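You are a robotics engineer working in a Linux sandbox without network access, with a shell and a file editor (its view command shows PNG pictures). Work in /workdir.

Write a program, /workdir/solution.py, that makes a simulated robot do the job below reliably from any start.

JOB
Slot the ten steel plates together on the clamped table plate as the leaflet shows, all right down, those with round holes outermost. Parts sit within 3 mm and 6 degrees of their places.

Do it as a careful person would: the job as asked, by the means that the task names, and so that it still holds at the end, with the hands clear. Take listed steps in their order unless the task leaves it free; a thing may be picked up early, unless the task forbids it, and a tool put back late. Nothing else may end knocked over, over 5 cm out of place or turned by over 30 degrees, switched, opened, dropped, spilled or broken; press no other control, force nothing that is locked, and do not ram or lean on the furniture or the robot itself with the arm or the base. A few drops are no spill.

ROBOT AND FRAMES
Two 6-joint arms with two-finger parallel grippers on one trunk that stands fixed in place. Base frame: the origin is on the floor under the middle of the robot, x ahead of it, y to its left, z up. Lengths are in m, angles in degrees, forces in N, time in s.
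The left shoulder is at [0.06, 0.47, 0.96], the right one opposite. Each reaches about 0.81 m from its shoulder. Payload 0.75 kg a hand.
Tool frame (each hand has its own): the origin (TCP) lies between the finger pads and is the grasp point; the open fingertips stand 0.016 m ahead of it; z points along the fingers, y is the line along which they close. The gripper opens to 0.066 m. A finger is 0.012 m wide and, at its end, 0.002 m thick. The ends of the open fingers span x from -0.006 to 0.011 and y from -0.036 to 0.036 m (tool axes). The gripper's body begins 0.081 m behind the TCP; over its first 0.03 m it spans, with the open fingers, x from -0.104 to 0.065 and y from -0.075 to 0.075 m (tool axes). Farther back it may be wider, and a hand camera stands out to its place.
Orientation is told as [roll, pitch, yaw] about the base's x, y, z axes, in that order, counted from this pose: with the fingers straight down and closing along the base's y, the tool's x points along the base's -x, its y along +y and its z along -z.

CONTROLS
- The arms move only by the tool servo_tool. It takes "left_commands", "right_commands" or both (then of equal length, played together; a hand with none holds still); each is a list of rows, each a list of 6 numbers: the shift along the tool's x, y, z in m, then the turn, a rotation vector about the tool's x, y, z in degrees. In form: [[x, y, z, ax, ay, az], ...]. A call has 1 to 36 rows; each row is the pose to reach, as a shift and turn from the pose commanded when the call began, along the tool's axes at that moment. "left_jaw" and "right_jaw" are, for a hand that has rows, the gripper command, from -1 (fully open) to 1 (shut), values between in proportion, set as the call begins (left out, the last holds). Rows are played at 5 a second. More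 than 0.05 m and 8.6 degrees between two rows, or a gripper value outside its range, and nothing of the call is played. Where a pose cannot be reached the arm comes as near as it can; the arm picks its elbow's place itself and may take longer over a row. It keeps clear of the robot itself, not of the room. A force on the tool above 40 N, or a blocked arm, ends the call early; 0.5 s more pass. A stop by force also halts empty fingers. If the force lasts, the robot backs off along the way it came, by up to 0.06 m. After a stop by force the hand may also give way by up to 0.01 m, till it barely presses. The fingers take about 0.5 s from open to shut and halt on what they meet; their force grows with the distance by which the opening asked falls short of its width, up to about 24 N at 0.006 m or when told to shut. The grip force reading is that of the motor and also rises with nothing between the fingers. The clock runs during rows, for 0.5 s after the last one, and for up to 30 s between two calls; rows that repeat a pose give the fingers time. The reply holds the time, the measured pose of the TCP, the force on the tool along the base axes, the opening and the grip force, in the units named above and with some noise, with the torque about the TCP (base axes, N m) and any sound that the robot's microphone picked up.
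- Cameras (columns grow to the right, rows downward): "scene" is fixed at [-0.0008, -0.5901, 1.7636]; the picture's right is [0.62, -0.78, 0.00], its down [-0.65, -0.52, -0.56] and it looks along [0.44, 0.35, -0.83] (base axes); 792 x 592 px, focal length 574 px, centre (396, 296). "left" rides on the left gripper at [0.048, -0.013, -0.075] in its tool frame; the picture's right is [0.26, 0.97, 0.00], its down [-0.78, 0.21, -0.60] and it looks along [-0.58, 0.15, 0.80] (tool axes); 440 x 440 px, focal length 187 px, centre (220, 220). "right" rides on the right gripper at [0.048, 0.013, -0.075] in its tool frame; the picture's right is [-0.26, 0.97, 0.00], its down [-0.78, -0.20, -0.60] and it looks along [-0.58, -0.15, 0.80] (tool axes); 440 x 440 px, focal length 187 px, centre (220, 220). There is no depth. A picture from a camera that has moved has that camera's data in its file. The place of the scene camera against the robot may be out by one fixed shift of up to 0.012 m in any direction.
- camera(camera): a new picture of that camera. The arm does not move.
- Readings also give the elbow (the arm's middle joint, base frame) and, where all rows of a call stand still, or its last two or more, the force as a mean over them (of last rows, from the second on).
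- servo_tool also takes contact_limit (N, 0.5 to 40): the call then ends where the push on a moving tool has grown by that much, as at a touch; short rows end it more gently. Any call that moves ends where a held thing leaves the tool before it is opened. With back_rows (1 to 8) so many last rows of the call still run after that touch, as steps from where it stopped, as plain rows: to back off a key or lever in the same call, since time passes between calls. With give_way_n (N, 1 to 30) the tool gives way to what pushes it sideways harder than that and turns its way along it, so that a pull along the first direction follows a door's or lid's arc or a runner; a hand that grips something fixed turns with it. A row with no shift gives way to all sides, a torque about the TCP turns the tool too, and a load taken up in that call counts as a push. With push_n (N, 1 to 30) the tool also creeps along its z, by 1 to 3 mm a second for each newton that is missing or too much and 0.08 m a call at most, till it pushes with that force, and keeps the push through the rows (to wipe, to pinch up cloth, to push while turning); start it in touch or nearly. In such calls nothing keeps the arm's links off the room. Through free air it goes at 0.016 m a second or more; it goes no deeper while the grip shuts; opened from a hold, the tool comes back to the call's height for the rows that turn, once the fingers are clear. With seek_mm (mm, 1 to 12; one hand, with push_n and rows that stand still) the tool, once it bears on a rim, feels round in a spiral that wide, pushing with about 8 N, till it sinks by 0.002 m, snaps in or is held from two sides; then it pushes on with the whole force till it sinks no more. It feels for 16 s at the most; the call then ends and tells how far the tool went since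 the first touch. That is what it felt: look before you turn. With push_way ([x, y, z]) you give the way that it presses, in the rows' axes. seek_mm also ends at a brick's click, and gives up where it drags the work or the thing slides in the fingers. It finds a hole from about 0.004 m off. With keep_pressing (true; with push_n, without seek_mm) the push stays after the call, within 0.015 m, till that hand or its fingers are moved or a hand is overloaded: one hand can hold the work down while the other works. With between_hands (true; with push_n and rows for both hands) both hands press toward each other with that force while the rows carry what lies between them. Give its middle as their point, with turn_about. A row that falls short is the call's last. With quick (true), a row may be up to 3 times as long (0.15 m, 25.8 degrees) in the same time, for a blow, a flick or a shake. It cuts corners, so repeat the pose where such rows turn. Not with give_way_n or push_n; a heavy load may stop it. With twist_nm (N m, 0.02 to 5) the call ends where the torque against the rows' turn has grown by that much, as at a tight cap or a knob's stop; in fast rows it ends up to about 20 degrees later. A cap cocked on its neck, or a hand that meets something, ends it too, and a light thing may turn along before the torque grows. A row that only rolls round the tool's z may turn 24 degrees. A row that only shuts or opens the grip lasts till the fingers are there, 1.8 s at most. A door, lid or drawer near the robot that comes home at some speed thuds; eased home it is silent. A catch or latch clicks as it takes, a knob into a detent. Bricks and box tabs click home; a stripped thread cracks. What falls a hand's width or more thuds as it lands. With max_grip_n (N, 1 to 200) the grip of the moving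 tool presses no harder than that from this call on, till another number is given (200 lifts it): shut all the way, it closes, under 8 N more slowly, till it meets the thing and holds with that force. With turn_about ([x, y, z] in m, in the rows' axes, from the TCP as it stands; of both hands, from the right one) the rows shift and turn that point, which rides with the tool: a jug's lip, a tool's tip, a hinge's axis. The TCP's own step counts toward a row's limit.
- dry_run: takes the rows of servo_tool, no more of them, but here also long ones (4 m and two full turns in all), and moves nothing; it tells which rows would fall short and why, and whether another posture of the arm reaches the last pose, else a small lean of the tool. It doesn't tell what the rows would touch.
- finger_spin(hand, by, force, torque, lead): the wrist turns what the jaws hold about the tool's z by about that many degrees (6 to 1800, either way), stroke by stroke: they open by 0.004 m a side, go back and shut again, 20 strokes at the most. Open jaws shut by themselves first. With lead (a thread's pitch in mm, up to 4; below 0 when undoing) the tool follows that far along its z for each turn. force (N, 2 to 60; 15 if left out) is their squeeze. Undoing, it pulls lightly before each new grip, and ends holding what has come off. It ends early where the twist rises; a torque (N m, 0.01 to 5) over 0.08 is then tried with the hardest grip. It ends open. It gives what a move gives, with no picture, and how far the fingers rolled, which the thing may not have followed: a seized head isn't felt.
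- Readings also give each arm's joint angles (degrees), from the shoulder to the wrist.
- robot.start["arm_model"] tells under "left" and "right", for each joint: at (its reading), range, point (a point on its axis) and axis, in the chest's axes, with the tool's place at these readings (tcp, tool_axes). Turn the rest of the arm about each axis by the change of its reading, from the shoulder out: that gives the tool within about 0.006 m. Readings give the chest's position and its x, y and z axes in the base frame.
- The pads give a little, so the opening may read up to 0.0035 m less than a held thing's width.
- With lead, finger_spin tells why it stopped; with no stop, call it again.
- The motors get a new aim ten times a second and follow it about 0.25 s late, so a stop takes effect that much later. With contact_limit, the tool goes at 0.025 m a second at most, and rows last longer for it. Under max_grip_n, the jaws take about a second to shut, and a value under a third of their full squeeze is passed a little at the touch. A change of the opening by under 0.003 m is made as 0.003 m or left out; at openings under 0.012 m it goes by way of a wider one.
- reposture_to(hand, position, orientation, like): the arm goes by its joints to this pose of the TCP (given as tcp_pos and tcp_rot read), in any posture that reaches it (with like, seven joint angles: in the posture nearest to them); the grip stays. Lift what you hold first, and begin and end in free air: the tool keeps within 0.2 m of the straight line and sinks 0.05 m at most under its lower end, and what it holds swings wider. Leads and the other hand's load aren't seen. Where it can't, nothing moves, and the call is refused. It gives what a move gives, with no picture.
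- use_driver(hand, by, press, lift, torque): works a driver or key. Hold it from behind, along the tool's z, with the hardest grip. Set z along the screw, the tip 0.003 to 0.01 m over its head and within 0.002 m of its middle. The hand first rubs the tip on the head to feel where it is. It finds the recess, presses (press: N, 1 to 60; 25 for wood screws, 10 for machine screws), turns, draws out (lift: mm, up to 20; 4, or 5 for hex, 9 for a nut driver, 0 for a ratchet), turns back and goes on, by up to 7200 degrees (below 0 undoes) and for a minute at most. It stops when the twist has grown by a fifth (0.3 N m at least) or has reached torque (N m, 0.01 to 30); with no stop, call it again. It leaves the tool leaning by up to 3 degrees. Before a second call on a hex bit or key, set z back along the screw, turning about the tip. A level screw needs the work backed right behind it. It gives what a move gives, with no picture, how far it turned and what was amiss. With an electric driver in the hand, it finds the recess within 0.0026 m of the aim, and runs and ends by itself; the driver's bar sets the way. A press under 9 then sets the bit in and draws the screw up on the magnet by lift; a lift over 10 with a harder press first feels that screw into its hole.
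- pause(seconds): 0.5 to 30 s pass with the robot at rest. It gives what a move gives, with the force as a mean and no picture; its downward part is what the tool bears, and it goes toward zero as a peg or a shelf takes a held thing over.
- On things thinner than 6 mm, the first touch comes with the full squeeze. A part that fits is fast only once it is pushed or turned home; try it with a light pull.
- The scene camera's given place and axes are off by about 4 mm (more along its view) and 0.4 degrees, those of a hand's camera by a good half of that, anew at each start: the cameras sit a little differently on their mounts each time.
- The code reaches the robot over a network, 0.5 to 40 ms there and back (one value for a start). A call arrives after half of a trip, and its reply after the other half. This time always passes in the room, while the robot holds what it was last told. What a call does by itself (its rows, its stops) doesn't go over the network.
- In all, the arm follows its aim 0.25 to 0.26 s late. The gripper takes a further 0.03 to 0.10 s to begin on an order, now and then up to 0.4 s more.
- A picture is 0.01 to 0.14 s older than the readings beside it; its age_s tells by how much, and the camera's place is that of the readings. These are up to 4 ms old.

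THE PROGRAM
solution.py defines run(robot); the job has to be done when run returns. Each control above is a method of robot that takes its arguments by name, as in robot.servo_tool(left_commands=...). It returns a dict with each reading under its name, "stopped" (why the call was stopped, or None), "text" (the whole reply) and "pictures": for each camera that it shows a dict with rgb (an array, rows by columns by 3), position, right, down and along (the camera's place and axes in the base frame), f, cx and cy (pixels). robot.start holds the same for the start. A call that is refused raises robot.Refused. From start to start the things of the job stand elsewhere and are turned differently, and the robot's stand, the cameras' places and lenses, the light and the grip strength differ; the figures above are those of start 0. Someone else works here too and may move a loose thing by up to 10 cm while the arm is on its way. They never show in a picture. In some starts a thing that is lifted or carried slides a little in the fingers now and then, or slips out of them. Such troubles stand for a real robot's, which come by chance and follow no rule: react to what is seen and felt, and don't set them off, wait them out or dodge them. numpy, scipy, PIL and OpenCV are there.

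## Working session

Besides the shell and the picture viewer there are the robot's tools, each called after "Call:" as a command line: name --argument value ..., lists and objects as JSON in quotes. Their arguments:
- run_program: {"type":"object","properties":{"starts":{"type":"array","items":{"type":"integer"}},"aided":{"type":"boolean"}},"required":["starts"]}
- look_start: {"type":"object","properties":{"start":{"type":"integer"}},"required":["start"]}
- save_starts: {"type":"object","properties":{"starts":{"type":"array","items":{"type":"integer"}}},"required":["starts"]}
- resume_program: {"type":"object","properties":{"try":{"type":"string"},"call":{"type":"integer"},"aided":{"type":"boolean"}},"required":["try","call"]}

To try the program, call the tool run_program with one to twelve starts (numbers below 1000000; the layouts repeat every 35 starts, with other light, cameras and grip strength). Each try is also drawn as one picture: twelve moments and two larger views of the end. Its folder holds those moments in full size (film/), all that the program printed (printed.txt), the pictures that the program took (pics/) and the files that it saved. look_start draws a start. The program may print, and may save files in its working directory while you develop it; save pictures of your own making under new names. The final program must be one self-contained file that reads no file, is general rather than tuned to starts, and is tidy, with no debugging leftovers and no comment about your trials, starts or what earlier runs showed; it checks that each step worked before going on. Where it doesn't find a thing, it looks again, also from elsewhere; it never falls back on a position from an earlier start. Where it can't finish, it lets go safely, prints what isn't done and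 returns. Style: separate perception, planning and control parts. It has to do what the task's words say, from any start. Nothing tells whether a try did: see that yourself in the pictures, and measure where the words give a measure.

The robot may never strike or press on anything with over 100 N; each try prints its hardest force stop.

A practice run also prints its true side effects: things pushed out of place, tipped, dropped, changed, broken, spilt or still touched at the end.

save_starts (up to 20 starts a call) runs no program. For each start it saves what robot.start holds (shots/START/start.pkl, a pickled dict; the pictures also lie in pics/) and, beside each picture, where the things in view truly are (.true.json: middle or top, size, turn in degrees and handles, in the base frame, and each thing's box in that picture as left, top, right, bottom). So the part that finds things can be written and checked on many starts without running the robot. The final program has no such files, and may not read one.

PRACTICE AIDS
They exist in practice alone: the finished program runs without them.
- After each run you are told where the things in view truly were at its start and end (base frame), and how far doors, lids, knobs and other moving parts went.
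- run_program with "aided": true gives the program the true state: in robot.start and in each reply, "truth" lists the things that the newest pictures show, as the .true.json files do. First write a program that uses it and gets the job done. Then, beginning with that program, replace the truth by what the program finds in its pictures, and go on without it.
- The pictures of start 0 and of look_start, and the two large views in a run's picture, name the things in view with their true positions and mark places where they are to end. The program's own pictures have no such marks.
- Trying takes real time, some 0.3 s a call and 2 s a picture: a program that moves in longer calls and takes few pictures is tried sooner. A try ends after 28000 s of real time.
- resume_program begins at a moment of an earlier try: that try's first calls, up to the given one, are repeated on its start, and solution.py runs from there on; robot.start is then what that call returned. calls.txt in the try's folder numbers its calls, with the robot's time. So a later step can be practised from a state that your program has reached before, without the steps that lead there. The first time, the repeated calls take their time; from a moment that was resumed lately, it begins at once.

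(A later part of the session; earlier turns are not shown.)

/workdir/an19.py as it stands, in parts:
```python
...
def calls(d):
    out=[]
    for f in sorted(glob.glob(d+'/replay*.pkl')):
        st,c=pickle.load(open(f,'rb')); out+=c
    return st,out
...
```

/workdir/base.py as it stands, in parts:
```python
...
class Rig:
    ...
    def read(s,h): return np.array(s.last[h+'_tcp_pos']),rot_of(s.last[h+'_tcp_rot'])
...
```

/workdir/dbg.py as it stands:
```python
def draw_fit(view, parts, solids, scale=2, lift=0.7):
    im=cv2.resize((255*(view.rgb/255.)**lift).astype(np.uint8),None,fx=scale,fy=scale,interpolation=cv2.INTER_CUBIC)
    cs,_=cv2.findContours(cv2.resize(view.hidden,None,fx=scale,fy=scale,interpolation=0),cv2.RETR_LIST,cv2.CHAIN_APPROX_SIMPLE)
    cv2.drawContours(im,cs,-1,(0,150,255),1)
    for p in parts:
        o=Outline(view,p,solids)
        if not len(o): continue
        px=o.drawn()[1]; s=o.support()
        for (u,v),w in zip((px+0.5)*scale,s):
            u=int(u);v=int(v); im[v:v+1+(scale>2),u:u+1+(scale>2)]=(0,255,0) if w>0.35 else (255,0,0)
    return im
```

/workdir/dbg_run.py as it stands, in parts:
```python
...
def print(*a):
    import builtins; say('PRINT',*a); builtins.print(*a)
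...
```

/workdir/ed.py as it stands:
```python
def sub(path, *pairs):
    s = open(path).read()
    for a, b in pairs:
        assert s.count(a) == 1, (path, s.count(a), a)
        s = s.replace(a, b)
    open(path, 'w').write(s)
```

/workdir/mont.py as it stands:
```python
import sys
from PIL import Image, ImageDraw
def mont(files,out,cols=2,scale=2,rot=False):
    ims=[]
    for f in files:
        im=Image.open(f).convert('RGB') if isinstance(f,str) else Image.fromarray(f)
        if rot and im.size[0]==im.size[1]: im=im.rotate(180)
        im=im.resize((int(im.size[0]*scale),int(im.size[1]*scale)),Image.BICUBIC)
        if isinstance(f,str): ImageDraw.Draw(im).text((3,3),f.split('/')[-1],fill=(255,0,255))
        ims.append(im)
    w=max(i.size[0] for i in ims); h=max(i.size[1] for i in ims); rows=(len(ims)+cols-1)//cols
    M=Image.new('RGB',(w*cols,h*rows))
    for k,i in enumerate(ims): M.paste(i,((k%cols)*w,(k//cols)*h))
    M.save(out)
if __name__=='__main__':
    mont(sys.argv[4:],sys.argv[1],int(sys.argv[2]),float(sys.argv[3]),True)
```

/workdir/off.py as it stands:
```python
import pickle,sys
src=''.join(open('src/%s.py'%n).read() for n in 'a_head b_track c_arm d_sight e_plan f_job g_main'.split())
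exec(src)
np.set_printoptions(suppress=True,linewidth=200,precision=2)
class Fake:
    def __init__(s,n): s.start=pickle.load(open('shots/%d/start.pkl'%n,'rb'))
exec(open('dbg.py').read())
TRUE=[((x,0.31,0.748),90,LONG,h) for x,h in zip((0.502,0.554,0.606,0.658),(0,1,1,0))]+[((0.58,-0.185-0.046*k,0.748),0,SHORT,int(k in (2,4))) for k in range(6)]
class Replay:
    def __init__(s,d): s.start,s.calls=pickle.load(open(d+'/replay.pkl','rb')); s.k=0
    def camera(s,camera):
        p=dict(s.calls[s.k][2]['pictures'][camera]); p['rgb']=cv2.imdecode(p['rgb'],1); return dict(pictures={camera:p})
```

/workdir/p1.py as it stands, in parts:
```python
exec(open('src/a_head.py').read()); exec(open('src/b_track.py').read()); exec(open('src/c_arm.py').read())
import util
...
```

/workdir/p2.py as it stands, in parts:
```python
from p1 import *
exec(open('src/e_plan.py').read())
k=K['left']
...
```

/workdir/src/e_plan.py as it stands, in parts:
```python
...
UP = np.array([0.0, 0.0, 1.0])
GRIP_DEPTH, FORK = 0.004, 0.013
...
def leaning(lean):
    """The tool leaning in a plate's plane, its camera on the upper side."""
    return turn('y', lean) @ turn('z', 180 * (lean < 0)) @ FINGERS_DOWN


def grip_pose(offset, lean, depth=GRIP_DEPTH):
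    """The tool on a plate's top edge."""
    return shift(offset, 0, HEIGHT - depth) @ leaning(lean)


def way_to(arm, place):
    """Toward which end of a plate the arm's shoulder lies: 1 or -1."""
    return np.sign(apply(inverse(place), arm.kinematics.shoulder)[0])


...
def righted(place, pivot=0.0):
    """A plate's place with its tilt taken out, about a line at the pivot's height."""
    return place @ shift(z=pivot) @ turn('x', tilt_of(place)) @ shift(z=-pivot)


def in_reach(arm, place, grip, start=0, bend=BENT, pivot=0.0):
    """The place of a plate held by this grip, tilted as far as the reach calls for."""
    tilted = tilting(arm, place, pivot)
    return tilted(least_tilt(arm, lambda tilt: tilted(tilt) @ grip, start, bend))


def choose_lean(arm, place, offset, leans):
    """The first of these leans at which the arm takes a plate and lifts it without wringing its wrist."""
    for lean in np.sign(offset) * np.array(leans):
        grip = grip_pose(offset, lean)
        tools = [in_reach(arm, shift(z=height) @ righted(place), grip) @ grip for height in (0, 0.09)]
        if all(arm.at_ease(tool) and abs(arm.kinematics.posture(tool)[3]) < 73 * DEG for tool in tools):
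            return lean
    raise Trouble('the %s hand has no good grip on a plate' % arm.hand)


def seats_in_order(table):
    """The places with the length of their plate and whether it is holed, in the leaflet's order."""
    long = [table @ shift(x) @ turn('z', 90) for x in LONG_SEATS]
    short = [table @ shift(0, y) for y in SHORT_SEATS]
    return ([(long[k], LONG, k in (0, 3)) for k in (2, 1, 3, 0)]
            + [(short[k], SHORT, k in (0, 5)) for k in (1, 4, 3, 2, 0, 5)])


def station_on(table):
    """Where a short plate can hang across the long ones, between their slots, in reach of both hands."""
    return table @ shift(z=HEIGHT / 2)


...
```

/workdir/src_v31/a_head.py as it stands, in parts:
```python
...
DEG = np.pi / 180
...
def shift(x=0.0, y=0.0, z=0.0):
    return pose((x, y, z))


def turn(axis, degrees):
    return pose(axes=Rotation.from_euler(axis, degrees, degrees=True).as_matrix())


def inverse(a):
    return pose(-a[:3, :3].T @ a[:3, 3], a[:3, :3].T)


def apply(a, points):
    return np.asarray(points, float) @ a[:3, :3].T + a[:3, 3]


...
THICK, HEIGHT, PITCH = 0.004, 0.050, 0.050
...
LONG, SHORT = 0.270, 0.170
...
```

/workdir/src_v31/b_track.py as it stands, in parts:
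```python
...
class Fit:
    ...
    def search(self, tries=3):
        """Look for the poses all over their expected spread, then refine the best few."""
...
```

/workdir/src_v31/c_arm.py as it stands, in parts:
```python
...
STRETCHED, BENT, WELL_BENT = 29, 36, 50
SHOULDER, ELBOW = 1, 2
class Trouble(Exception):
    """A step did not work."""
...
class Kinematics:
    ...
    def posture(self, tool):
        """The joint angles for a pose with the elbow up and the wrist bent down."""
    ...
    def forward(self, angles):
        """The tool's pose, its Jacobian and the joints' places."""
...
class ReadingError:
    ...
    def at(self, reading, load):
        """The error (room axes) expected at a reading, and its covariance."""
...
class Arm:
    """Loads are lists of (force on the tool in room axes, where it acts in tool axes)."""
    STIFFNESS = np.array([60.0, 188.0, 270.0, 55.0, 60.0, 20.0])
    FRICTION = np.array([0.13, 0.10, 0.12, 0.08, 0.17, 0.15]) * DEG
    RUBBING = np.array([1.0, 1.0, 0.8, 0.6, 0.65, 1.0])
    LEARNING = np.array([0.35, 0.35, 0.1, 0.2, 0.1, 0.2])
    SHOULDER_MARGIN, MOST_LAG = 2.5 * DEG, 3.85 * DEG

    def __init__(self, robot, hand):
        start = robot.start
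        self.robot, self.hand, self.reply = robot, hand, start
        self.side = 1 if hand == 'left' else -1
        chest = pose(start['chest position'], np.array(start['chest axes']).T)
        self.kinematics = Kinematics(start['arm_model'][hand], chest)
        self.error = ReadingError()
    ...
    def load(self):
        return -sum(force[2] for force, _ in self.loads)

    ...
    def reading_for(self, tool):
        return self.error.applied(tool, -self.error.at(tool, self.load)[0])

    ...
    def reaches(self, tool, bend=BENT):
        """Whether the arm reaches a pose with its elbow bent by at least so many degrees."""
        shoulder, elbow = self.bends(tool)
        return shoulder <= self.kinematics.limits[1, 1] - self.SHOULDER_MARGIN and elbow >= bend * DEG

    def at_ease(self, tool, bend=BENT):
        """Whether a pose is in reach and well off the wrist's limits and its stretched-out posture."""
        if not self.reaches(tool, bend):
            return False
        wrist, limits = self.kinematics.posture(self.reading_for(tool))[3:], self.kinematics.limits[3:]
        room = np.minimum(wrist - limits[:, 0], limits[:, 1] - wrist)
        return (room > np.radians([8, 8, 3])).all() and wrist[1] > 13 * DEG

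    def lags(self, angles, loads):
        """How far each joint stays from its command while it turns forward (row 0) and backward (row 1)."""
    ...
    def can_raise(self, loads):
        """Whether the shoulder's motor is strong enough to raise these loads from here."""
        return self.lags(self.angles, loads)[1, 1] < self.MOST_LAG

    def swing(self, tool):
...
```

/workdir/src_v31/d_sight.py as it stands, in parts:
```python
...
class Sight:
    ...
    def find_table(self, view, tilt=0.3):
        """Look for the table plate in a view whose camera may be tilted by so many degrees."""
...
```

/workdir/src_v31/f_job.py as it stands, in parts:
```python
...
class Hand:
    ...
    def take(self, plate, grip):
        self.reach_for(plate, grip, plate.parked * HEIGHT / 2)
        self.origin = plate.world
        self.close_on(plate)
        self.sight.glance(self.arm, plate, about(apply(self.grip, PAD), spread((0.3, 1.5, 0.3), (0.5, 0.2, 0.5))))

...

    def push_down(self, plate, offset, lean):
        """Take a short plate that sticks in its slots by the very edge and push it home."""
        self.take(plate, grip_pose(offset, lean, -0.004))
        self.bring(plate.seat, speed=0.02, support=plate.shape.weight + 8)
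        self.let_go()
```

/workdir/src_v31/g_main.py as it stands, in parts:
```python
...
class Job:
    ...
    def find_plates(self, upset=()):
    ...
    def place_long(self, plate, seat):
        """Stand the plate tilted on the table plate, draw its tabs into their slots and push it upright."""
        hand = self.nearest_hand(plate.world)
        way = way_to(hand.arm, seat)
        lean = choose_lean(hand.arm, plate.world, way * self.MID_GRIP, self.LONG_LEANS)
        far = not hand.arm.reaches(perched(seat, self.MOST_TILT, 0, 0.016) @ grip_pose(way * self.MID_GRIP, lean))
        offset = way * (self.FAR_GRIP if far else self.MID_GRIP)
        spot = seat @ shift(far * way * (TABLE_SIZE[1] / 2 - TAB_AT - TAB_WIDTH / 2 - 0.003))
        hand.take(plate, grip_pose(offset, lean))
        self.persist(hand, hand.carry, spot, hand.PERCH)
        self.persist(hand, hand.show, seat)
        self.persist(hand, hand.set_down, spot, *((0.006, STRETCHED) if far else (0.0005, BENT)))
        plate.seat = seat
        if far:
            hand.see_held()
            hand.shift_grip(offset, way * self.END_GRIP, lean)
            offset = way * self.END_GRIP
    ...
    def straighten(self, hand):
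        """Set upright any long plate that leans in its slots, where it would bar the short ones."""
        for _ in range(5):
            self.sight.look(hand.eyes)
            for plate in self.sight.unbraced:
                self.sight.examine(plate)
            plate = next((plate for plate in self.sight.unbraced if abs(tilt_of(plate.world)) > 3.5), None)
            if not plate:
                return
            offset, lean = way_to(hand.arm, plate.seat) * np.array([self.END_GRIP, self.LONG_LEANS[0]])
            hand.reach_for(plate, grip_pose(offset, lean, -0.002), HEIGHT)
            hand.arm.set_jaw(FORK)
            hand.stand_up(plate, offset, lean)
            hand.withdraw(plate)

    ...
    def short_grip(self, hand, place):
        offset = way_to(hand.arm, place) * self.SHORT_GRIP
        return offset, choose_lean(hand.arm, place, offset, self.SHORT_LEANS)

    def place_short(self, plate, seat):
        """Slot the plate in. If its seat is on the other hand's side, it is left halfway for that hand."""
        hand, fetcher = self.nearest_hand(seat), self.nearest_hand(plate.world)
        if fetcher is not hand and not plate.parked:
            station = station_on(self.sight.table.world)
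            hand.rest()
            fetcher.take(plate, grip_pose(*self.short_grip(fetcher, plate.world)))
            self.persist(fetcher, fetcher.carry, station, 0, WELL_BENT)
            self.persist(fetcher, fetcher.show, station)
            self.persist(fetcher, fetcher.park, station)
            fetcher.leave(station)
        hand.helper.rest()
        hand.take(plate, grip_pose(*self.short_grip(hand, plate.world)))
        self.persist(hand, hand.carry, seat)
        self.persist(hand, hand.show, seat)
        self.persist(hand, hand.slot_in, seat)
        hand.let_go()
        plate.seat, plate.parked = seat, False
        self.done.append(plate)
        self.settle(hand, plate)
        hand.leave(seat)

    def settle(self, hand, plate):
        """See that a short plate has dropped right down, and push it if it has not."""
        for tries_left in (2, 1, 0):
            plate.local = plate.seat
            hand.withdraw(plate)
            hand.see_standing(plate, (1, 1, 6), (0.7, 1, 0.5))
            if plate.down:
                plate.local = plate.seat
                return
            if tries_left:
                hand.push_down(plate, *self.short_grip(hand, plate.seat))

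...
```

```bash
cd /workdir && cat > t21.py <<'EOF'
# replay the survey of a run; keep the error models and plates for offline grip planning
import sys,glob,os
exec(open('off.py').read())
class R:
    class Refused(Exception): pass
    def __init__(s,d):
        s.start,s.calls=pickle.load(open(d+'/replay0.pkl','rb')); s.k=0
    def __getattr__(s,name):
        def f(**kw):
            while s.calls[s.k][0]!=name: s.k+=1
            r=dict(s.calls[s.k][2]); s.k+=1
            if name=='camera': r['pictures']={k:dict(p,rgb=cv2.imdecode(p['rgb'],1)) for k,p in r['pictures'].items()}
            return r
        return f
os.makedirs('/tmp/sv',exist_ok=True)
for d in sys.argv[1:]:
    job=Job(R(d)); job.find_table(); job.find_plates()
    pickle.dump(dict(start={k:v for k,v in job.sight.robot.start.items() if k!='pictures'},errors={h.arm.hand:h.arm.error.__dict__ for h in job.hands},table=job.sight.table.world,plates=[(p.world,p.length,p.holed) for p in job.sight.plates]),open('/tmp/sv/%s.pkl'%os.path.basename(d),'wb'))
    print(d,len(job.sight.plates),flush=True)
EOF
(OMP_NUM_THREADS=1 timeout 560 python3 t21.py runs/031_start29 runs/031_start24 runs/031_start27 runs/031_start30 runs/031_start32 & OMP_NUM_THREADS=1 timeout 560 python3 t21.py runs/031_start33 runs/031_start34 runs/031_start40 runs/031_start41 runs/031_start42; wait); for d in runs/02[4-9]* runs/03*; do grep -A3 "=== plate.*-0.4[12]" $d/log.txt | grep -m1 " go r" | sed "s|.*q|$d q|"; done
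```

```text
runs/031_start33 10
runs/031_start29 10
runs/031_start34 10
runs/031_start40 10
runs/031_start41 10
runs/031_start24 10
runs/031_start42 10
runs/031_start27 10
runs/024_start10 q [   8.   23.  109.   -9.   22. -163.] F [2.2, 0.6, 3.6] w 0.0198
runs/024_start11 q [   6.   23.  107.   -2.   27. -166.] F [2.5, 0.5, 3.4] w 0.0195
runs/024_start13 q [  11.   22.  111.  -23.   20. -156.] F [2.5, 1.3, 2.8] w 0.02
runs/024_start19 q [  10.   23.  109.  -17.   24. -156.] F [0.9, 1.0, 3.7] w 0.0197
runs/024_start9 q [   8.   22.  109.   -9.   24. -164.] F [1.9, -0.3, 3.4] w 0.0205
runs/025_start17 q [   9.   22.  111.  -13.   20. -161.] F [2.4, 1.0, 3.4] w 0.0208
runs/025_start18 q [  10.   22.  110.  -15.   22. -163.] F [1.7, 0.3, 3.8] w 0.02
runs/025_start20 q [   7.   21.  111.   -8.   22. -165.] F [1.3, -0.5, 4.9] w 0.0203
runs/025_start21 q [  10.   22.  110.  -17.   23. -157.] F [2.1, 0.5, 3.9] w 0.0202
runs/025_start22 q [   9.   22.  109.  -14.   23. -160.] F [1.2, 0.6, 4.9] w 0.0201
runs/025_start4 q [   8.   23.  109.  -12.   24. -164.] F [1.7, 0.5, 3.3] w 0.0203
runs/028_start15 q [   8.   22.  110.   -9.   22. -165.] F [0.8, 0.2, 2.9] w 0.0204
runs/028_start17 q [   9.   21.  112.  -13.   20. -160.] F [3.0, 0.3, 3.3] w 0.0208
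runs/028_start19 q [  10.   22.  109.  -17.   24. -156.] F [2.9, 0.2, 3.4] w 0.0197
runs/028_start20 q [   7.   21.  112.   -5.   21. -168.] F [1.3, 0.9, 3.8] w 0.0203
runs/028_start23 q [   9.   22.  110.  -13.   22. -158.] F [2.8, 0.5, 3.9] w 0.0203
runs/028_start25 q [   9.   23.  109.  -14.   24. -157.] F [3.4, -0.6, 4.2] w 0.0201
runs/029_start25 q [   9.   22.  110.  -16.   24. -156.] F [3.1, 0.7, 3.1] w 0.0204
runs/030_start10 q [   8.   23.  109.   -9.   23. -163.] F [2.0, 0.2, 3.1] w 0.0198
runs/030_start11 q [   6.   23.  108.    1.   25. -168.] F [2.0, 0.5, 3.7] w 0.0203
runs/030_start9 q [   8.   22.  109.  -10.   24. -162.] F [1.0, 0.4, 3.5] w 0.0202
runs/031_start24 q [   8.   22.  110.   -9.   22. -166.] F [2.5, 1.1, 3.9] w 0.0202
runs/031_start27 q [  11.   22.  109.   -8.   25. -163.] F [1.1, 0.3, 3.5] w 0.0199
runs/031_start30 q [   9.   22.  111.  -14.   21. -160.] F [2.4, 0.5, 3.9] w 0.0203
runs/031_start32 q [  11.   21.  111.  -12.   21. -155.] F [1.4, 0.1, 4.1] w 0.0195
runs/031_start34 q [   7.   23.  108.   -6.   25. -166.] F [2.7, 0.6, 4.8] w 0.0199
runs/031_start40 q [   8.   21.  112.   -9.   21. -164.] F [1.3, -0.2, 4.0] w 0.0194
runs/031_start41 q [  10.   22.  111.  -15.   22. -158.] F [1.6, -0.4, 3.6] w 0.0197
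runs/031_start42 q [   8.   23.  108.  -11.   25. -160.] F [1.6, 0.3, 3.7] w 0.0198grep: runs/026_start17/log.txt: No such file or directory
grep: runs/027_start17/log.txt: No such file or directory
```

```bash
cd /workdir && cat > t22.py <<'EOF'
import sys,glob
exec(open('off.py').read())
def load(f):
    S=pickle.load(open(f,'rb'))
    class R: start=S['start']
    arms={h:Arm(R,h) for h in('left','right')}
    for h,a in arms.items(): a.error.__dict__.update(S['errors'][h])
    return S,arms
if __name__=='__main__':
  for f in sys.argv[1:]:
    S,arms=load(f); a=arms['right']; print(f)
    W=min((p[0] for p in S['plates']),key=lambda w:w[1,3])
    if W[0,0]<0: W=W@turn('z',180)
    print(a.error.at(W@grip_pose(-0.046,-22),0)[0]*np.r_[[1000]*3,[1/DEG]*3])
    for lean in (42,37,32,26,22,17,12,5):
        g=grip_pose(-0.046,-lean)
        print(lean,*[np.degrees(a.kinematics.posture(a.reading_for(shift(z=h)@W@g)))[3:].round(0) for h in(0,0.045,0.09)])
EOF
OMP_NUM_THREADS=1 python3 t22.py /tmp/sv/031_start29.pkl /tmp/sv/031_start24.pkl /tmp/sv/031_start34.pkl
```

```text
/tmp/sv/031_start29.pkl
[-8.36 11.93  9.98 -6.89 -1.6   4.14]
42 [-168.    9.    0.] [-124.    2.  -43.] [ -16.    7. -151.]
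37 [-143.    1.  -25.] [  -4.    7. -164.] [  -2.   15. -166.]
32 [   6.    8. -175.] [   3.   15. -172.] [   2.   22. -170.]
26 [   8.   17. -177.] [   6.   24. -174.] [   4.   32. -173.]
22 [   8.   24. -177.] [   6.   30. -175.] [   5.   38. -174.]
17 [   8.   31. -177.] [   7.   38. -176.] [   6.   45. -175.]
12 [   8.   39. -177.] [   7.   45. -176.] [   6.   52. -175.]
5 [   8.   50. -177.] [   7.   56. -176.] [   7.   63. -175.]
/tmp/sv/031_start24.pkl
[ 1.93 -8.54 -5.88  0.51  0.48 -1.87]
42 [-154.   13.  -20.] [-125.    7.  -50.] [ -51.    7. -124.]
37 [-122.    6.  -53.] [ -47.    7. -128.] [ -21.   13. -154.]
32 [ -38.    7. -137.] [ -18.   13. -157.] [ -12.   21. -163.]
26 [ -13.   15. -162.] [  -9.   22. -166.] [  -7.   30. -168.]
22 [  -8.   22. -167.] [  -6.   28. -169.] [  -5.   36. -170.]
17 [  -5.   29. -170.] [  -4.   36. -171.] [  -3.   43. -172.]
12 [  -3.   37. -172.] [  -3.   44. -173.] [  -2.   51. -173.]
5 [  -1.   48. -174.] [  -1.   54. -174.] [  -1.   61. -174.]
/tmp/sv/031_start34.pkl
[-4.27  2.13 -7.85 -1.66 -1.5   1.61]
42 [-145.   10.  -26.] [-97.   6. -74.] [ -38.    9. -133.]
37 [-90.   5. -81.] [ -33.    9. -139.] [ -17.   16. -154.]
32 [ -25.    9. -147.] [ -14.   16. -158.] [  -9.   23. -162.]
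26 [  -8.   18. -163.] [  -6.   25. -166.] [  -5.   32. -167.]
22 [  -5.   24. -167.] [  -4.   31. -168.] [  -3.   38. -169.]
17 [  -2.   32. -170.] [  -2.   39. -170.] [  -1.   46. -171.]
12 [  -0.   39. -172.] [  -0.   46. -172.] [  -0.   53. -172.]
5 [   1.   50. -173.] [   1.   56. -173.] [   1.   63. -173.]
```

```bash
cd /workdir && cat ed.py && cat > ed1.py <<'EOF'
exec(open('ed.py').read())
sub('src/c_arm.py',
('''    def at_ease(self, tool, bend=BENT):
        """Whether a pose is in reach and well off the wrist's limits and its stretched-out posture."""
        if not self.reaches(tool, bend):
            return False
        wrist, limits = self.kinematics.posture(self.reading_for(tool))[3:], self.kinematics.limits[3:]
        room = np.minimum(wrist - limits[:, 0], limits[:, 1] - wrist)
        return (room > np.radians([8, 8, 3])).all() and wrist[1] > 13 * DEG
''','''    def wrist_room(self, tool, roll=180):
        """Degrees to spare before the wrist nears its limits or its stretched-out posture, or the forearm this roll."""
        wrist, limits = self.kinematics.posture(self.reading_for(tool))[3:] / DEG, self.kinematics.limits[3:] / DEG
        room = np.minimum(wrist - limits[:, 0], limits[:, 1] - wrist) - (8, 8, 3)
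        return min(*room, wrist[1] - 13, roll - abs(wrist[0]))

    def at_ease(self, tool):
        return self.reaches(tool) and self.wrist_room(tool) > 0
'''),
('''        return self.lags(self.angles, loads)[1, 1] < self.MOST_LAG
''','''        return (self.lags(self.angles, loads) - self.lag_bias)[1, SHOULDER] < self.MOST_LAG
'''),
('2.5 * DEG, 3.85 * DEG','2.5 * DEG, 3.78 * DEG'))
sub('src/e_plan.py',
('''def grip_pose(offset, lean, depth=GRIP_DEPTH):
    """The tool on a plate's top edge."""
    return shift(offset, 0, HEIGHT - depth) @ leaning(lean)
''','''def grip_pose(offset, lean, tilt=0, depth=GRIP_DEPTH):
    """The tool on a plate's top edge."""
    return turn('x', tilt) @ shift(offset, 0, HEIGHT - depth) @ leaning(lean)
'''),
('''def choose_lean(arm, place, offset, leans):
    """The first of these leans at which the arm takes a plate and lifts it without wringing its wrist."""
    for lean in np.sign(offset) * np.array(leans):
        grip = grip_pose(offset, lean)
        tools = [in_reach(arm, shift(z=height) @ righted(place), grip) @ grip for height in (0, 0.09)]
        if all(arm.at_ease(tool) and abs(arm.kinematics.posture(tool)[3]) < 73 * DEG for tool in tools):
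            return lean
    raise Trouble('the %s hand has no good grip on a plate' % arm.hand)
''','''def choose_grip(arm, place, offset, leans):
    """The first lean, and the least tilt away from the shoulder, that lift a plate without wringing the wrist."""
    def room(choice):
        grip = grip_pose(offset, *choice)
        tools = [in_reach(arm, shift(z=height) @ righted(place), grip) @ grip for height in (0, 0.09)]
        return min(0, *(arm.wrist_room(tool, 73) for tool in tools))

    side = np.sign(apply(inverse(place), arm.kinematics.shoulder)[1])
    return max([(np.sign(offset) * lean, side * tilt) for tilt in (0, 3, 5) for lean in leans], key=room)
'''))
sub('src/f_job.py',
('''    def push_down(self, plate, offset, lean):''','''    def push_down(self, plate, grip):'''),
('''self.take(plate, grip_pose(offset, lean, -0.004))''','''self.take(plate, shift(z=2 * GRIP_DEPTH) @ grip)'''))
sub('src/g_main.py',
('''        lean = choose_lean(hand.arm, plate.world, way * self.MID_GRIP, self.LONG_LEANS)''','''        lean, tilt = choose_grip(hand.arm, plate.world, way * self.MID_GRIP, self.LONG_LEANS)'''),
('''hand.take(plate, grip_pose(offset, lean))''','''hand.take(plate, grip_pose(offset, lean, tilt))'''),
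('''grip_pose(offset, lean, -0.002)''','''grip_pose(offset, lean, depth=-0.002)'''),
('''        return offset, choose_lean(hand.arm, place, offset, self.SHORT_LEANS)''','''        return grip_pose(offset, *choose_grip(hand.arm, place, offset, self.SHORT_LEANS))'''),
('''fetcher.take(plate, grip_pose(*self.short_grip(fetcher, plate.world)))''','''fetcher.take(plate, self.short_grip(fetcher, plate.world))'''),
('''hand.take(plate, grip_pose(*self.short_grip(hand, plate.world)))''','''hand.take(plate, self.short_grip(hand, plate.world))'''),
('''            if tries_left:
                hand.push_down(plate, *self.short_grip(hand, plate.seat))''','''            if tries_left:
                hand.push_down(plate, self.short_grip(hand, plate.seat))'''),
('''                hand.push_down(plate, *self.short_grip(hand, plate.seat))''','''                hand.push_down(plate, self.short_grip(hand, plate.seat))'''))
EOF
python3 ed1.py; grep -n "at_ease\|choose_lean\|grip_pose(" src/*.py; ./mk.sh
```

```text
def sub(path, *pairs):
    s = open(path).read()
    for a, b in pairs:
        assert s.count(a) == 1, (path, s.count(a), a)
        s = s.replace(a, b)
    open(path, 'w').write(s)

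src/c_arm.py:184:    def at_ease(self, tool):
src/e_plan.py:40:def grip_pose(offset, lean, tilt=0, depth=GRIP_DEPTH):
src/e_plan.py:97:        grip = grip_pose(offset, *choice)
src/e_plan.py:176:            if arm.at_ease(watcher) and clear(watcher):
src/e_plan.py:200:    return [tool for tool in tools if arm.at_ease(tool)]
src/g_main.py:148:        far = not hand.arm.reaches(perched(seat, self.MOST_TILT, 0, 0.016) @ grip_pose(way * self.MID_GRIP, lean))
src/g_main.py:151:        hand.take(plate, grip_pose(offset, lean, tilt))
src/g_main.py:186:            hand.reach_for(plate, grip_pose(offset, lean, depth=-0.002), HEIGHT)
src/g_main.py:194:        return grip_pose(offset, *choose_grip(hand.arm, place, offset, self.SHORT_LEANS))
imports
```

```bash
cd /workdir && cat > an21.py <<'EOF'
import sys,glob,collections
exec(open('off.py').read())
rows=collections.defaultdict(list)
for d in sorted(glob.glob('runs/02[89]_*')+glob.glob('runs/03*')):
    try: D=pickle.load(open(d+'/data.pkl','rb'))
    except Exception: continue
    n=int(d.split('start')[1]); F=Fake(n if n<37 else n%35)
    arms={h:Arm(F,h) for h in('left','right')}
    for r in D:
        W=-sum(f[2] for f,_ in r['loads']); arm=arms[r['hand']]
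        if 2.1<W<2.8:
            T=arm.kinematics.forward(r['q0'])[0]
            if abs(T[1,3])<0.16 and T[2,3]<0.86:
                L=[(f-3*UP,p) for f,p in r['loads']]
                rows[r['hand'],int(round((T[1,3]-0.005)/0.025))].append((arm.lags(r['q0'],L)[1,1]/DEG,r['bias'][1,1]/DEG))
for k in sorted(rows):
    v=np.array(rows[k]); print(k,len(v),'nominal %.2f..%.2f'%(v[:,0].min(),v[:,0].max()),'with bias %.2f..%.2f'%(v.sum(1).min(),v.sum(1).max()))
EOF
OMP_NUM_THREADS=1 timeout 500 python3 an21.py
cat > t23.py <<'EOF'
exec(open('t22.py').read().split("if __name__")[0])
import time
rng=np.random.default_rng(0)
def check(S,arms,tag):
    out=[]; table=S['table']; st=station_on(table)
    items=[(w,l,'rack') for w,l,h in S['plates']]+[(st,SHORT,'station')]+[(s,l,'seat') for s,l,h in seats_in_order(table) if l==SHORT]
    for w,l,kind in sorted(items,key=lambda i:(i[2],i[1],i[0][0,3]*(i[1]==LONG),i[0][1,3])):
        a=arms['left'] if w[1,3]>table[1,3]-0.01 else arms['right']
        off=way_to(a,w)*(0.046 if l==SHORT else 0.02)
        c=choose_grip(a,w,off,Job.SHORT_LEANS if l==SHORT else Job.LONG_LEANS); g=grip_pose(off,*c)
        room=min(a.wrist_room(in_reach(a,shift(z=h)@righted(w),g)@g,73) for h in(0,0.09))
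        out.append('%d%s:%.0f'%(abs(c[0]),'/%d'%abs(c[1]) if c[1] else '',room))
    print(tag,' '.join(out))
for f in sorted(glob.glob('/tmp/sv/*.pkl')):
    S,arms=load(f); t=time.time(); check(S,arms,f[-11:-4])
print(time.time()-t)
for k in range(25):
    S,arms=load(f); es=[]
    for a in arms.values():
        e=np.r_[rng.normal(0,0.007,3),rng.normal(0,3.5*DEG,3)]; a.error.at=lambda r,l,e=e:(e,None); es.append((e[3:]/DEG).round(0))
    check(S,arms,'%-16s%-16s'%tuple(es))
EOF
OMP_NUM_THREADS=1 timeout 550 python3 t23.py
```

```text
('left', -1) 2 nominal 4.49..4.55 with bias 4.56..4.62
('left', 0) 77 nominal 4.43..4.57 with bias 3.85..4.82
('left', 1) 61 nominal 4.36..4.54 with bias 4.23..4.65
('left', 2) 12 nominal 4.18..4.40 with bias 4.23..4.55
('left', 3) 71 nominal 4.11..4.21 with bias 3.65..4.46
('left', 4) 36 nominal 3.89..4.17 with bias 4.03..4.43
('left', 5) 68 nominal 3.81..3.92 with bias 3.83..4.11
('left', 6) 10 nominal 3.81..3.90 with bias 3.97..4.09
('right', -5) 62 nominal 4.03..4.09 with bias 3.80..4.27
('right', -4) 5 nominal 4.06..4.07 with bias 4.00..4.30
('right', -3) 90 nominal 4.29..4.38 with bias 4.14..4.56
('right', -2) 8 nominal 4.34..4.37 with bias 4.36..4.49
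('right', -1) 62 nominal 4.43..4.57 with bias 4.22..4.68
('right', 0) 44 nominal 4.47..4.61 with bias 4.35..4.85
start24 26:2 26:5 32:2 37:3 37:9 42:1 32:30 32:34 32:37 32:37 42:14 42:21 42:27 42:28 42:22 42:16 42:32
start27 22:6 26:3 32:2 32:7 37:5 37:13 32:31 32:35 32:38 32:36 42:11 42:19 42:26 42:25 42:19 42:12 42:30
start29 26/3:4 26:5 26:7 37:0 37:5 42:4 32:33 32:36 32:39 32:38 42:17 42:23 42:30 42:30 42:25 42:19 42:34
start33 26:1 26:4 32:3 32:7 37:5 37:13 32:32 32:35 32:38 32:36 42:10 42:18 42:25 42:31 42:26 42:20 42:35
start34 26:4 26:7 32:3 37:4 37:9 42:6 32:32 32:35 32:38 32:36 42:18 42:24 42:30 42:30 42:25 42:18 42:34
start40 26:1 26:4 32:2 32:7 37:8 37:15 32:32 32:36 32:39 32:36 42:12 42:20 42:26 42:24 42:17 42:10 42:29
start41 26:3 26:6 32:4 37:2 37:10 42:2 32:28 32:32 32:36 32:38 42:14 42:21 42:27 42:28 42:22 42:16 42:32
start42 26:6 32:1 37:3 37:7 37:12 42:8 32:33 32:36 32:39 32:37 42:18 42:24 42:30 42:28 42:22 42:15 42:32
1.492361307144165
[ 0. -2.  1.]   [-4. -2.  0.]    26/3:2 26:7 32:1 37:1 37:6 42:8 32:33 32:36 32:36 32:39 42:17 42:23 42:31 42:31 42:25 42:19 42:35
[-3. -2. -1.]   [ 5. -2.  1.]    32:3 37:3 37:7 37:12 42:6 42:13 32:37 32:40 32:31 32:42 42:22 42:27 42:32 42:34 42:29 42:24 42:37
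[-3. -2.  1.]   [2. 1. 1.]       26:6 32:2 37:2 37:9 37:13 42:7 32:37 32:40 32:36 32:37 42:17 42:23 42:29 42:31 42:25 42:20 42:34
[ 5. -4.  5.]   [-1.  5.  7.]    22:3 26:2 26:6 32:6 32:13 37:6 32:31 32:34 32:26 32:33 42:6 42:13 42:20 42:26 42:18 42:11 42:33
[-4. -0.  2.]   [ 2. -4. -2.]    32:3 32:6 37:4 42:6 42:10 42:15 32:37 32:40 32:40 32:38 42:23 42:31 42:37 42:28 42:22 42:15 42:32
[-2.  1. -1.]   [-8.  0.  2.]    26/3:0 26:1 26:3 26:6 37:2 37:7 32:33 32:37 32:40 32:41 42:9 42:17 42:25 42:25 42:19 42:11 42:30
[-5. -2.  3.]   [-2. -1. -4.]    26/5:0 26:1 26:8 32:3 37:4 42:3 32:39 32:42 32:35 32:38 42:14 42:20 42:28 42:30 42:25 42:18 42:34
[ 5. -3.  6.]   [-3.  1.  4.]    26:4 26:6 32:2 37:5 37:9 42:2 32:31 32:34 32:28 32:33 42:14 42:21 42:27 42:26 42:18 42:11 42:33
[-5.  2.  3.]   [-4. -2.  2.]    26:3 26:9 32:3 37:4 42:4 42:12 32:39 32:42 32:37 32:38 42:20 42:27 42:34 42:25 42:19 42:12 42:29
[ 0. -0.  1.]   [3. 3. 4.]       26:3 32:2 32:7 32:12 37:5 42:0 32:33 32:36 32:34 32:39 42:12 42:18 42:25 42:31 42:26 42:20 42:35
[-5. -0. -3.]   [-4. -4.  1.]    32:2 32:4 37:1 42:3 42:7 42:12 32:37 32:41 32:42 32:39 42:20 42:27 42:36 42:29 42:24 42:19 42:33
[4. 5. 4.]      [1. 1. 1.]       26:5 32:1 32:5 37:7 37:12 42:4 32:26 32:30 32:34 32:36 42:15 42:22 42:28 42:18 42:9 37:14 42:24
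[-0. -3.  4.]   [-2. -0. -5.]    26/5:1 26:2 32:0 32:4 37:4 42:3 32:36 32:38 32:30 32:37 42:15 42:21 42:29 42:34 42:26 42:19 42:37
[-8.  2. -1.]   [-0.  0. -5.]    26/3:2 26:4 26:7 37:1 37:5 37:10 32:37 32:44 32:41 32:39 42:13 42:21 42:28 42:26 42:20 42:15 42:29
[0. 3. 1.]      [ 4. -7. -1.]    37:2 42:1 42:5 42:10 42:15 42:20 32:29 32:33 32:37 32:37 42:29 42:36 42:40 42:21 42:13 42:5 42:26
[-1. -2.  2.]   [-2. -7. -5.]    32/5:-0 32:2 37:1 37:4 42:4 42:9 32:35 32:38 32:35 32:38 42:17 42:24 42:33 42:30 42:24 42:18 42:34
[ 6. -4. -2.]   [-2. -6.  3.]    32:5 37:1 42:1 42:6 42:10 42:15 32:27 32:30 32:33 32:34 42:24 42:31 42:39 42:32 42:24 42:17 42:39
[-5. -2.  5.]   [ 2. -1.  2.]    26:7 32:3 37:4 37:8 37:13 42:8 32:40 32:42 32:33 32:37 42:18 42:24 42:29 42:30 42:25 42:18 42:34
[11. -0. -7.]   [ 5.  4. -1.]    26:3 32:2 32:6 32:11 37:5 37:13 32:18 32:22 32:26 32:29 42:10 42:17 42:24 42:28 42:21 42:14 42:32
[-5.  4.  6.]   [ -3. -11.  -4.] 37/5:1 37:4 42:2 42:6 42:10 42:15 32:39 32:42 32:39 32:39 42:24 42:32 42:43 42:20 42:13 42:5 42:25
[-2.  6.  1.]   [-4.  1. -0.]    26/5:4 26:4 26:6 32:2 37:4 37:8 32:29 32:34 32:37 32:39 42:11 42:19 42:26 42:15 42:7 37:11 42:21
[ 3. -2.  1.]   [-2. -4. -1.]    32/3:3 32:3 32:6 42:1 42:6 42:11 32:30 32:33 32:36 32:37 42:19 42:25 42:33 42:30 42:22 42:16 42:34
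[-1. -5. -3.]   [-5. -3. -0.]    26/3:1 26:6 32:2 37:1 42:1 42:9 32:35 32:38 32:34 32:39 42:17 42:23 42:31 42:37 42:33 42:27 42:40
[ 5.  2. -1.]   [ 0. -4. -4.]    32:1 32:6 37:3 42:4 42:9 42:14 32:26 32:29 32:33 32:35 42:22 42:29 42:37 42:25 42:18 42:10 42:30
[-5.  2.  3.]   [ 1. -4.  3.]    32:5 37:2 42:3 42:9 42:14 42:19 32:39 32:42 32:38 32:40 42:27 42:32 42:37 42:26 42:20 42:13 42:30
```

```bash
cd /workdir && grep -n -B14 -A16 "not seen in the right" runs/031_start24/log.txt | cut -c1-250
```

```text
733-#183 c633  r surprise [ 0.  0.  0. -0.  0.  0.] sup 0.63 l surprise [ 0.3 -0.  -0.   0.   0.1 -0. ] sup 0.55
734-      plate moved [ 0.  -0.2  0.1 -0.  -0.  -0.1] sup [0.7  0.42] off [-0.9 -0.7 36.6 -0.2  0.4 -0.1] ERR [-0.7 -0.6  0.6] yaw -0.1 tilt 0.5/1
735-#184 c635  r surprise [-0. -0.  0. -0.  0.  0.] sup 0.63 l surprise [ 0.3 -0.  -0.  -0.   0.1 -0. ] sup 0.55
736-      plate moved [-0.1 -0.2 -0.  -0.1  0.  -0.1] sup [0.71 0.42] off [-1.  -0.8 36.5 -0.2  0.5 -0.1] ERR [-0.8 -0.7  0.5] yaw -0.1 tilt 0.5/1
737-> align c635
738-   go r [-0.4 -0.4  0.2 -0.   0.1 -0.2] q [  42.   43.   72.  -24.   47. -126.] F [-0.8, -1.7, 0.9] w 0.0037
739-   go r [ 0.2  0.7  0.8  0.1 -0.1 -0.1] q [  43.   43.   72.  -24.   47. -126.] F [-4.8, -5.0, 0.2] w 0.0037
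740-   go r [-0.4 -0.1 -0.8  0.3 -0.2 -0. ] q [  42.   44.   73.  -25.   45. -125.] F [1.7, 1.9, 3.1] w 0.0037
741-#185 c640  r surprise [-0.1 -0.2  0.3 -0.  -0.1 -0.1] sup 0.66 l surprise [-0.3 -0.4  0.   0.1 -0.1 -0. ] sup 0.53
742-      plate moved [ 0.4 -0.2  0.1 -0.1  0.1 -0.1] sup [0.76 0.35] off [ 0.1 -0.1 19.7  0.2 -0.2 -0. ] ERR [ 0.1 -0.2  0.7] yaw -0.0 tilt 0.3/0
743-#186 c642  r surprise [-0. -0.  0. -0. -0. -0.] sup 0.66 l surprise [-0.2 -0.2  0.   0.1 -0.   0. ] sup 0.52
744-      plate moved [ 0.4 -0.2  0.  -0.1  0.1 -0.1] sup [0.75 0.35] off [ 0.2 -0.1 19.7  0.3 -0.1 -0. ] ERR [ 0.1 -0.3  0.7] yaw -0.0 tilt 0.3/0
745-#187 c644  r surprise [-0. -0.  0. -0.  0. -0.] sup 0.66 l surprise [-0.1 -0.2 -0.   0.1 -0.   0. ] sup 0.53
746-      plate moved [ 0.5 -0.1 -0.  -0.   0.2 -0. ] sup [0.76 0.35] off [ 0.2 -0.1 19.6  0.3 -0.1 -0. ] ERR [ 0.2 -0.3  1.6] yaw -0.0 tilt 0.3/0
747:PRINT Once more, since the plate is not seen in the right hand
748-> slot_in c644
749-> pass_level c644
750-   go r [ 1.2  0.3  2.4  0.2 -0.1  0. ] q [  44.   44.   64.  -27.   60. -128.] F [-2.5, -3.2, -6.2] w 0.0037
751-#188 c647  r surprise [-0.4 -0.2 -0.4  0.1 -0.2 -0. ] sup 0.62 l surprise [ 0.1  0.2  0.1 -0.   0.  -0.1] sup 0.54
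752-      plate moved [-0.3 -0.2 -0.7 -0.1  0.6 -0.1] sup [0.67 0.42] off [ 0.7 -2.9 64.7 -6.7  0.4 -0.1] ERR [-1.2  0.   0.5] yaw -0.2 tilt 6.7/7
753-#189 c649  r surprise [-0. -0.  0.  0. -0.  0.] sup 0.63 l surprise [ 0.3  0.1  0.  -0.   0.1 -0.1] sup 0.54
754-      plate moved [-0.4 -0.2 -0.7 -0.1  0.7 -0.1] sup [0.69 0.42] off [ 0.7 -2.9 64.8 -6.7  0.4 -0.1] ERR [-1.1  0.   0.6] yaw -0.2 tilt 6.7/7
755-#190 c651  r surprise [-0. -0.  0.  0. -0.  0.] sup 0.63 l surprise [ 0.3  0.1  0.  -0.   0.1 -0.1] sup 0.55
756-      plate moved [-0.4 -0.2 -0.7 -0.1  0.7 -0.1] sup [0.68 0.42] off [ 0.7 -2.9 64.8 -6.7  0.4 -0.1] ERR [-1.1 -0.   0.6] yaw -0.2 tilt 6.7/7
757-> align c651
758-   go r [ 0.6 -0.5 -0.5 -0.   0.1  0.1] q [  42.   41.   71.  -24.   50. -127.] F [11.6, 10.6, -4.7] w 0.0037
759-   go r [-0.1 -1.  -1.7  0.1  0.3 -0.2] q [  42.   42.   72.  -24.   48. -126.] F [-1.3, -0.8, 1.4] w 0.0037
760-#191 c655  r surprise [-0.2 -0.2 -0.3  0.1 -0.1  0. ] sup 0.63 l surprise [ 0.  -0.3  0.1  0.1  0.  -0. ] sup 0.54
761-      plate moved [ 0.2 -0.2  0.2 -0.   0.  -0.1] sup [0.71 0.39] off [-0.2 -1.2 43.   0.2  0.2 -0.2] ERR [-0.1 -0.3  1. ] yaw -0.2 tilt 0.3/1
762-#192 c657  r surprise [-0.  -0.  -0.1  0.  -0.   0. ] sup 0.62 l surprise [-0.1 -0.2  0.1  0.1 -0.  -0. ] sup 0.53
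763-      plate moved [ 0.2 -0.2  0.2 -0.1  0.1 -0.1] sup [0.71 0.37] off [-0.3 -1.2 43.   0.2  0.2 -0.2] ERR [-0.2 -0.3  1. ] yaw -0.2 tilt 0.3/1
```

```bash
cd /workdir && sed -n 764,790p runs/031_start24/log.txt | cut -c1-200; python3 mont.py v/a.png 2 0.8 runs/031_start24/f185_left.jpg runs/031_start24/f185_right.jpg; cat > an22.py <<'EOF'
import glob,re,numpy as np
for fn in sorted(glob.glob('runs/02[5-9]_start*/log.txt')+glob.glob('runs/03*_start*/log.txt')):
    v=[]
    for l in open(fn):
        m=re.search(r'plate moved .* sup \[([\d. ]+)\] off',l)
        if m:
            s=list(map(float,m[1].split()))
            if len(s)==2: v.append(s)
    if v:
        v=np.array(v); k=np.argsort(v.min(1))[:6]; print(fn[5:16],len(v),'median',np.median(v,0),' '.join('%.2f/%.2f'%tuple(x) for x in v[k]))
EOF
python3 an22.py
```

```text
#193 c659  r surprise [-0.  -0.  -0.1  0.  -0.  -0. ] sup 0.64 l surprise [ 0.  -0.1  0.1  0.   0.   0. ] sup 0.53
      plate moved [ 0.2 -0.2  0.2 -0.   0.2 -0.1] sup [0.71 0.38] off [-0.3 -1.2 43.   0.3  0.3 -0.2] ERR [-0.1 -0.3  1. ] yaw -0.2 tilt 0.4/1
> pass_level c659
   go r [-0.3 -0.1 -1.2 -0.1  0.2  0.1] q [  43.   43.   72.  -25.   48. -126.] F [-2.9, -3.2, 0.9] w 0.0037
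#194 c662  r surprise [-0.6 -0.3 -0.5  0.2 -0.3 -0.1] sup 0.62 l surprise [ 0.4 -0.   0.5  0.1  0.1 -0.1] sup 0.52
      plate moved [-0.2 -0.2  0.1 -0.   0.3 -0.1] sup [0.73 0.38] off [-1.1 -0.5 36.5  0.   0.2 -0. ] ERR [-1.  -0.5  0.5] yaw -0.0 tilt 0.2/0
#195 c664  r surprise [-0.1 -0.1 -0.2  0.  -0.1 -0. ] sup 0.60 l surprise [ 0.5 -0.   0.3  0.1  0.1 -0.1] sup 0.53
      plate moved [-0.2 -0.2  0.1 -0.   0.6 -0.1] sup [0.72 0.39] off [-1.1 -0.6 36.4  0.   0.4 -0. ] ERR [-0.9 -0.6  0.4] yaw -0.0 tilt 0.4/0
#196 c666  r surprise [-0.1 -0.  -0.2  0.  -0.1 -0. ] sup 0.60 l surprise [ 0.4 -0.1  0.2  0.1  0.1 -0.1] sup 0.52
      plate moved [-0.1 -0.2  0.1 -0.   0.6 -0.1] sup [0.71 0.39] off [-1.  -0.5 36.4  0.   0.4 -0. ] ERR [-0.8 -0.6  0.4] yaw -0.0 tilt 0.4/0
> align c666
   go r [-0.3 -0.1 -0.  -0.   0.3 -0.1] q [  43.   43.   72.  -25.   47. -125.] F [1.5, 1.3, 1.7] w 0.0037
   go r [-0.2 -0.5  0.7 -0.  -0.  -0. ] q [  43.   44.   73.  -26.   45. -124.] F [2.9, 2.0, 0.6] w 0.0037
#197 c670  r surprise [-0.2 -0.1 -0.5  0.2  0.   0. ] sup 0.66 l surprise [-0.3 -0.1 -0.3 -0.  -0.   0. ] sup 0.54
      plate moved [ 0.2 -0.2  0.2  0.   0.2 -0. ] sup [0.77 0.36] off [-0.2 -0.4 20.4  0.2  0.2  0.1] ERR [-0.1 -0.5  1.4] yaw 0.1 tilt 0.3/0
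#198 c672  r surprise [-0.  -0.  -0.1  0.1 -0.  -0. ] sup 0.66 l surprise [-0.2 -0.1 -0.1  0.  -0.1  0. ] sup 0.53
      plate moved [ 0.2 -0.1  0.2  0.   0.3  0. ] sup [0.77 0.37] off [-0.2 -0.4 20.4  0.2  0.2  0. ] ERR [-0.1 -0.5  1.4] yaw 0.0 tilt 0.3/0
#199 c674  r surprise [ 0.  -0.  -0.2  0.1 -0.   0. ] sup 0.66 l surprise [-0.1  0.1 -0.1 -0.  -0.  -0. ] sup 0.53
      plate moved [ 0.  -0.2  0.3 -0.   0.2  0. ] sup [0.77 0.37] off [-0.4 -0.4 20.5  0.3  0.2  0. ] ERR [-0.3 -0.5  1.5] yaw 0.0 tilt 0.3/0
   go r [-0.4 -0.1  1.2  0.2  0.2 -0.1] q [  43.   46.   74.  -27.   43. -122.] F [-1.4, -0.8, 3.1] w 0.0037
> let_go c675
> withdraw c676
   go r [-0.5 -0.7  0.5 -0.2  0.3 -0. ] q [  43.   42.   72.  -25.   48. -125.] F [0.0, 0.4, -4.7] w 0.0168
#200 c679  r surprise [ 0.1  0.  -0.   0.  -0.1 -0.1] sup 0.64 l surprise [-0.3 -0.3 -0.1  0.  -0.1  0.1] sup 0.54
      plate moved [-0.1 -0.1  0.1 -0.  -0.1 -0.1] sup [0.78 0.44] off [-0.1 -0.1  0.1 -0.  -0.1 -0.1] ERR [-0.2 -0.1  0.1] yaw -0.1 tilt 0.1/0
   go r [ 1.6  0.9 -0.4 -0.1  0.1  0.2] q [  43.   39.   69.  -23.   55. -129.] F [-1.2, -1.0, -4.9] w 0.0168
=== plate [ 0.58 -0.29  0.74] to [0.59 0.12 0.75] call 681
025_start15 23 median [0.61 0.68] 0.49/0.65 0.50/0.61 0.61/0.51 0.53/0.75 0.54/0.73 0.55/0.72
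025_start17 62 median [0.79  0.675] 0.86/0.54 0.79/0.56 0.78/0.57 0.84/0.57 0.92/0.60 0.70/0.60
025_start18 89 median [0.68 0.59] 0.72/0.39 0.72/0.40 0.71/0.40 0.73/0.42 0.67/0.42 0.72/0.42
025_start20 106 median [0.71  0.595] 0.42/0.33 0.75/0.41 0.42/0.66 0.42/0.67 0.42/0.65 0.82/0.43
025_start21 74 median [0.785 0.7  ] 0.73/0.59 0.74/0.59 0.83/0.60 0.80/0.60 0.77/0.61 0.78/0.61
025_start22 74 median [0.72 0.7 ] 0.46/0.76 0.46/0.75 0.47/0.76 0.74/0.52 0.81/0.54 0.87/0.54
025_start23 28 median [0.45  0.675] 0.13/0.29 0.38/0.35 0.41/0.37 0.40/0.64 0.40/0.63 0.40/0.64
025_start4/ 87 median [0.61 0.56] 0.62/0.41 0.55/0.42 0.43/0.61 0.63/0.43 0.64/0.44 0.64/0.45
028_start15 85 median [0.63 0.57] 0.63/0.40 0.64/0.41 0.61/0.41 0.63/0.41 0.63/0.41 0.65/0.42
028_start17 94 median [0.78 0.66] 0.78/0.52 0.77/0.53 0.79/0.55 0.87/0.55 0.81/0.55 0.75/0.57
028_start19 90 median [0.645 0.55 ] 0.67/0.37 0.66/0.37 0.66/0.38 0.65/0.41 0.62/0.41 0.71/0.41
028_start20 103 median [0.71 0.61] 0.76/0.40 0.82/0.40 0.41/0.66 0.76/0.41 0.41/0.65 0.41/0.65
028_start23 99 median [0.64 0.59] 0.67/0.37 0.72/0.38 0.66/0.38 0.67/0.38 0.73/0.39 0.71/0.39
028_start25 36 median [0.695 0.67 ] 0.54/0.15 0.28/0.27 0.72/0.51 0.72/0.54 0.73/0.55 0.55/0.70
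029_start13 4 median [0.73 0.68] 0.70/0.63 0.77/0.68 0.71/0.68 0.75/0.71
029_start23 6 median [0.495 0.675] 0.44/0.66 0.45/0.66 0.46/0.64 0.53/0.75 0.59/0.69 0.68/0.76
029_start25 61 median [0.7  0.65] 0.74/0.46 0.73/0.50 0.70/0.53 0.55/0.62 0.73/0.55 0.63/0.56
030_start10 39 median [0.71 0.6 ] 0.63/0.49 0.70/0.50 0.72/0.50 0.73/0.53 0.79/0.53 0.77/0.53
030_start11 24 median [0.61 0.68] 0.49/0.58 0.52/0.64 0.53/0.77 0.55/0.61 0.66/0.55 0.61/0.56
030_start9/ 40 median [0.63 0.61] 0.59/0.48 0.63/0.50 0.58/0.50 0.70/0.53 0.63/0.53 0.60/0.53
031_start24 106 median [0.69 0.52] 0.76/0.35 0.76/0.35 0.75/0.35 0.77/0.36 0.71/0.37 0.77/0.37
031_start27 78 median [0.74 0.65] 0.79/0.55 0.59/0.56 0.79/0.56 0.77/0.57 0.74/0.57 0.76/0.58
031_start29 23 median [0.66 0.72] 0.53/0.63 0.58/0.79 0.59/0.69 0.59/0.76 0.61/0.60 0.63/0.61
031_start30 74 median [0.72  0.645] 0.77/0.45 0.77/0.45 0.77/0.46 0.74/0.49 0.76/0.50 0.87/0.55
031_start32 99 median [0.63 0.52] 0.65/0.37 0.65/0.37 0.65/0.37 0.63/0.39 0.63/0.40 0.62/0.41
031_start33 4 median [0.62 0.71] 0.60/0.56 0.61/0.73 0.63/0.69 0.66/0.76
031_start34 72 median [0.71 0.66] 0.80/0.49 0.67/0.54 0.76/0.56 0.74/0.56 0.75/0.58 0.81/0.58
031_start40 70 median [0.75 0.68] 0.78/0.55 0.86/0.56 0.76/0.57 0.84/0.57 0.71/0.59 0.66/0.59
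031_start41 74 median [0.65 0.6 ] 0.69/0.49 0.69/0.51 0.70/0.52 0.52/0.58 0.65/0.52 0.53/0.58
031_start42 94 median [0.665 0.57 ] 0.63/0.38 0.76/0.39 0.68/0.40 0.70/0.42 0.68/0.42 0.69/0.43
```

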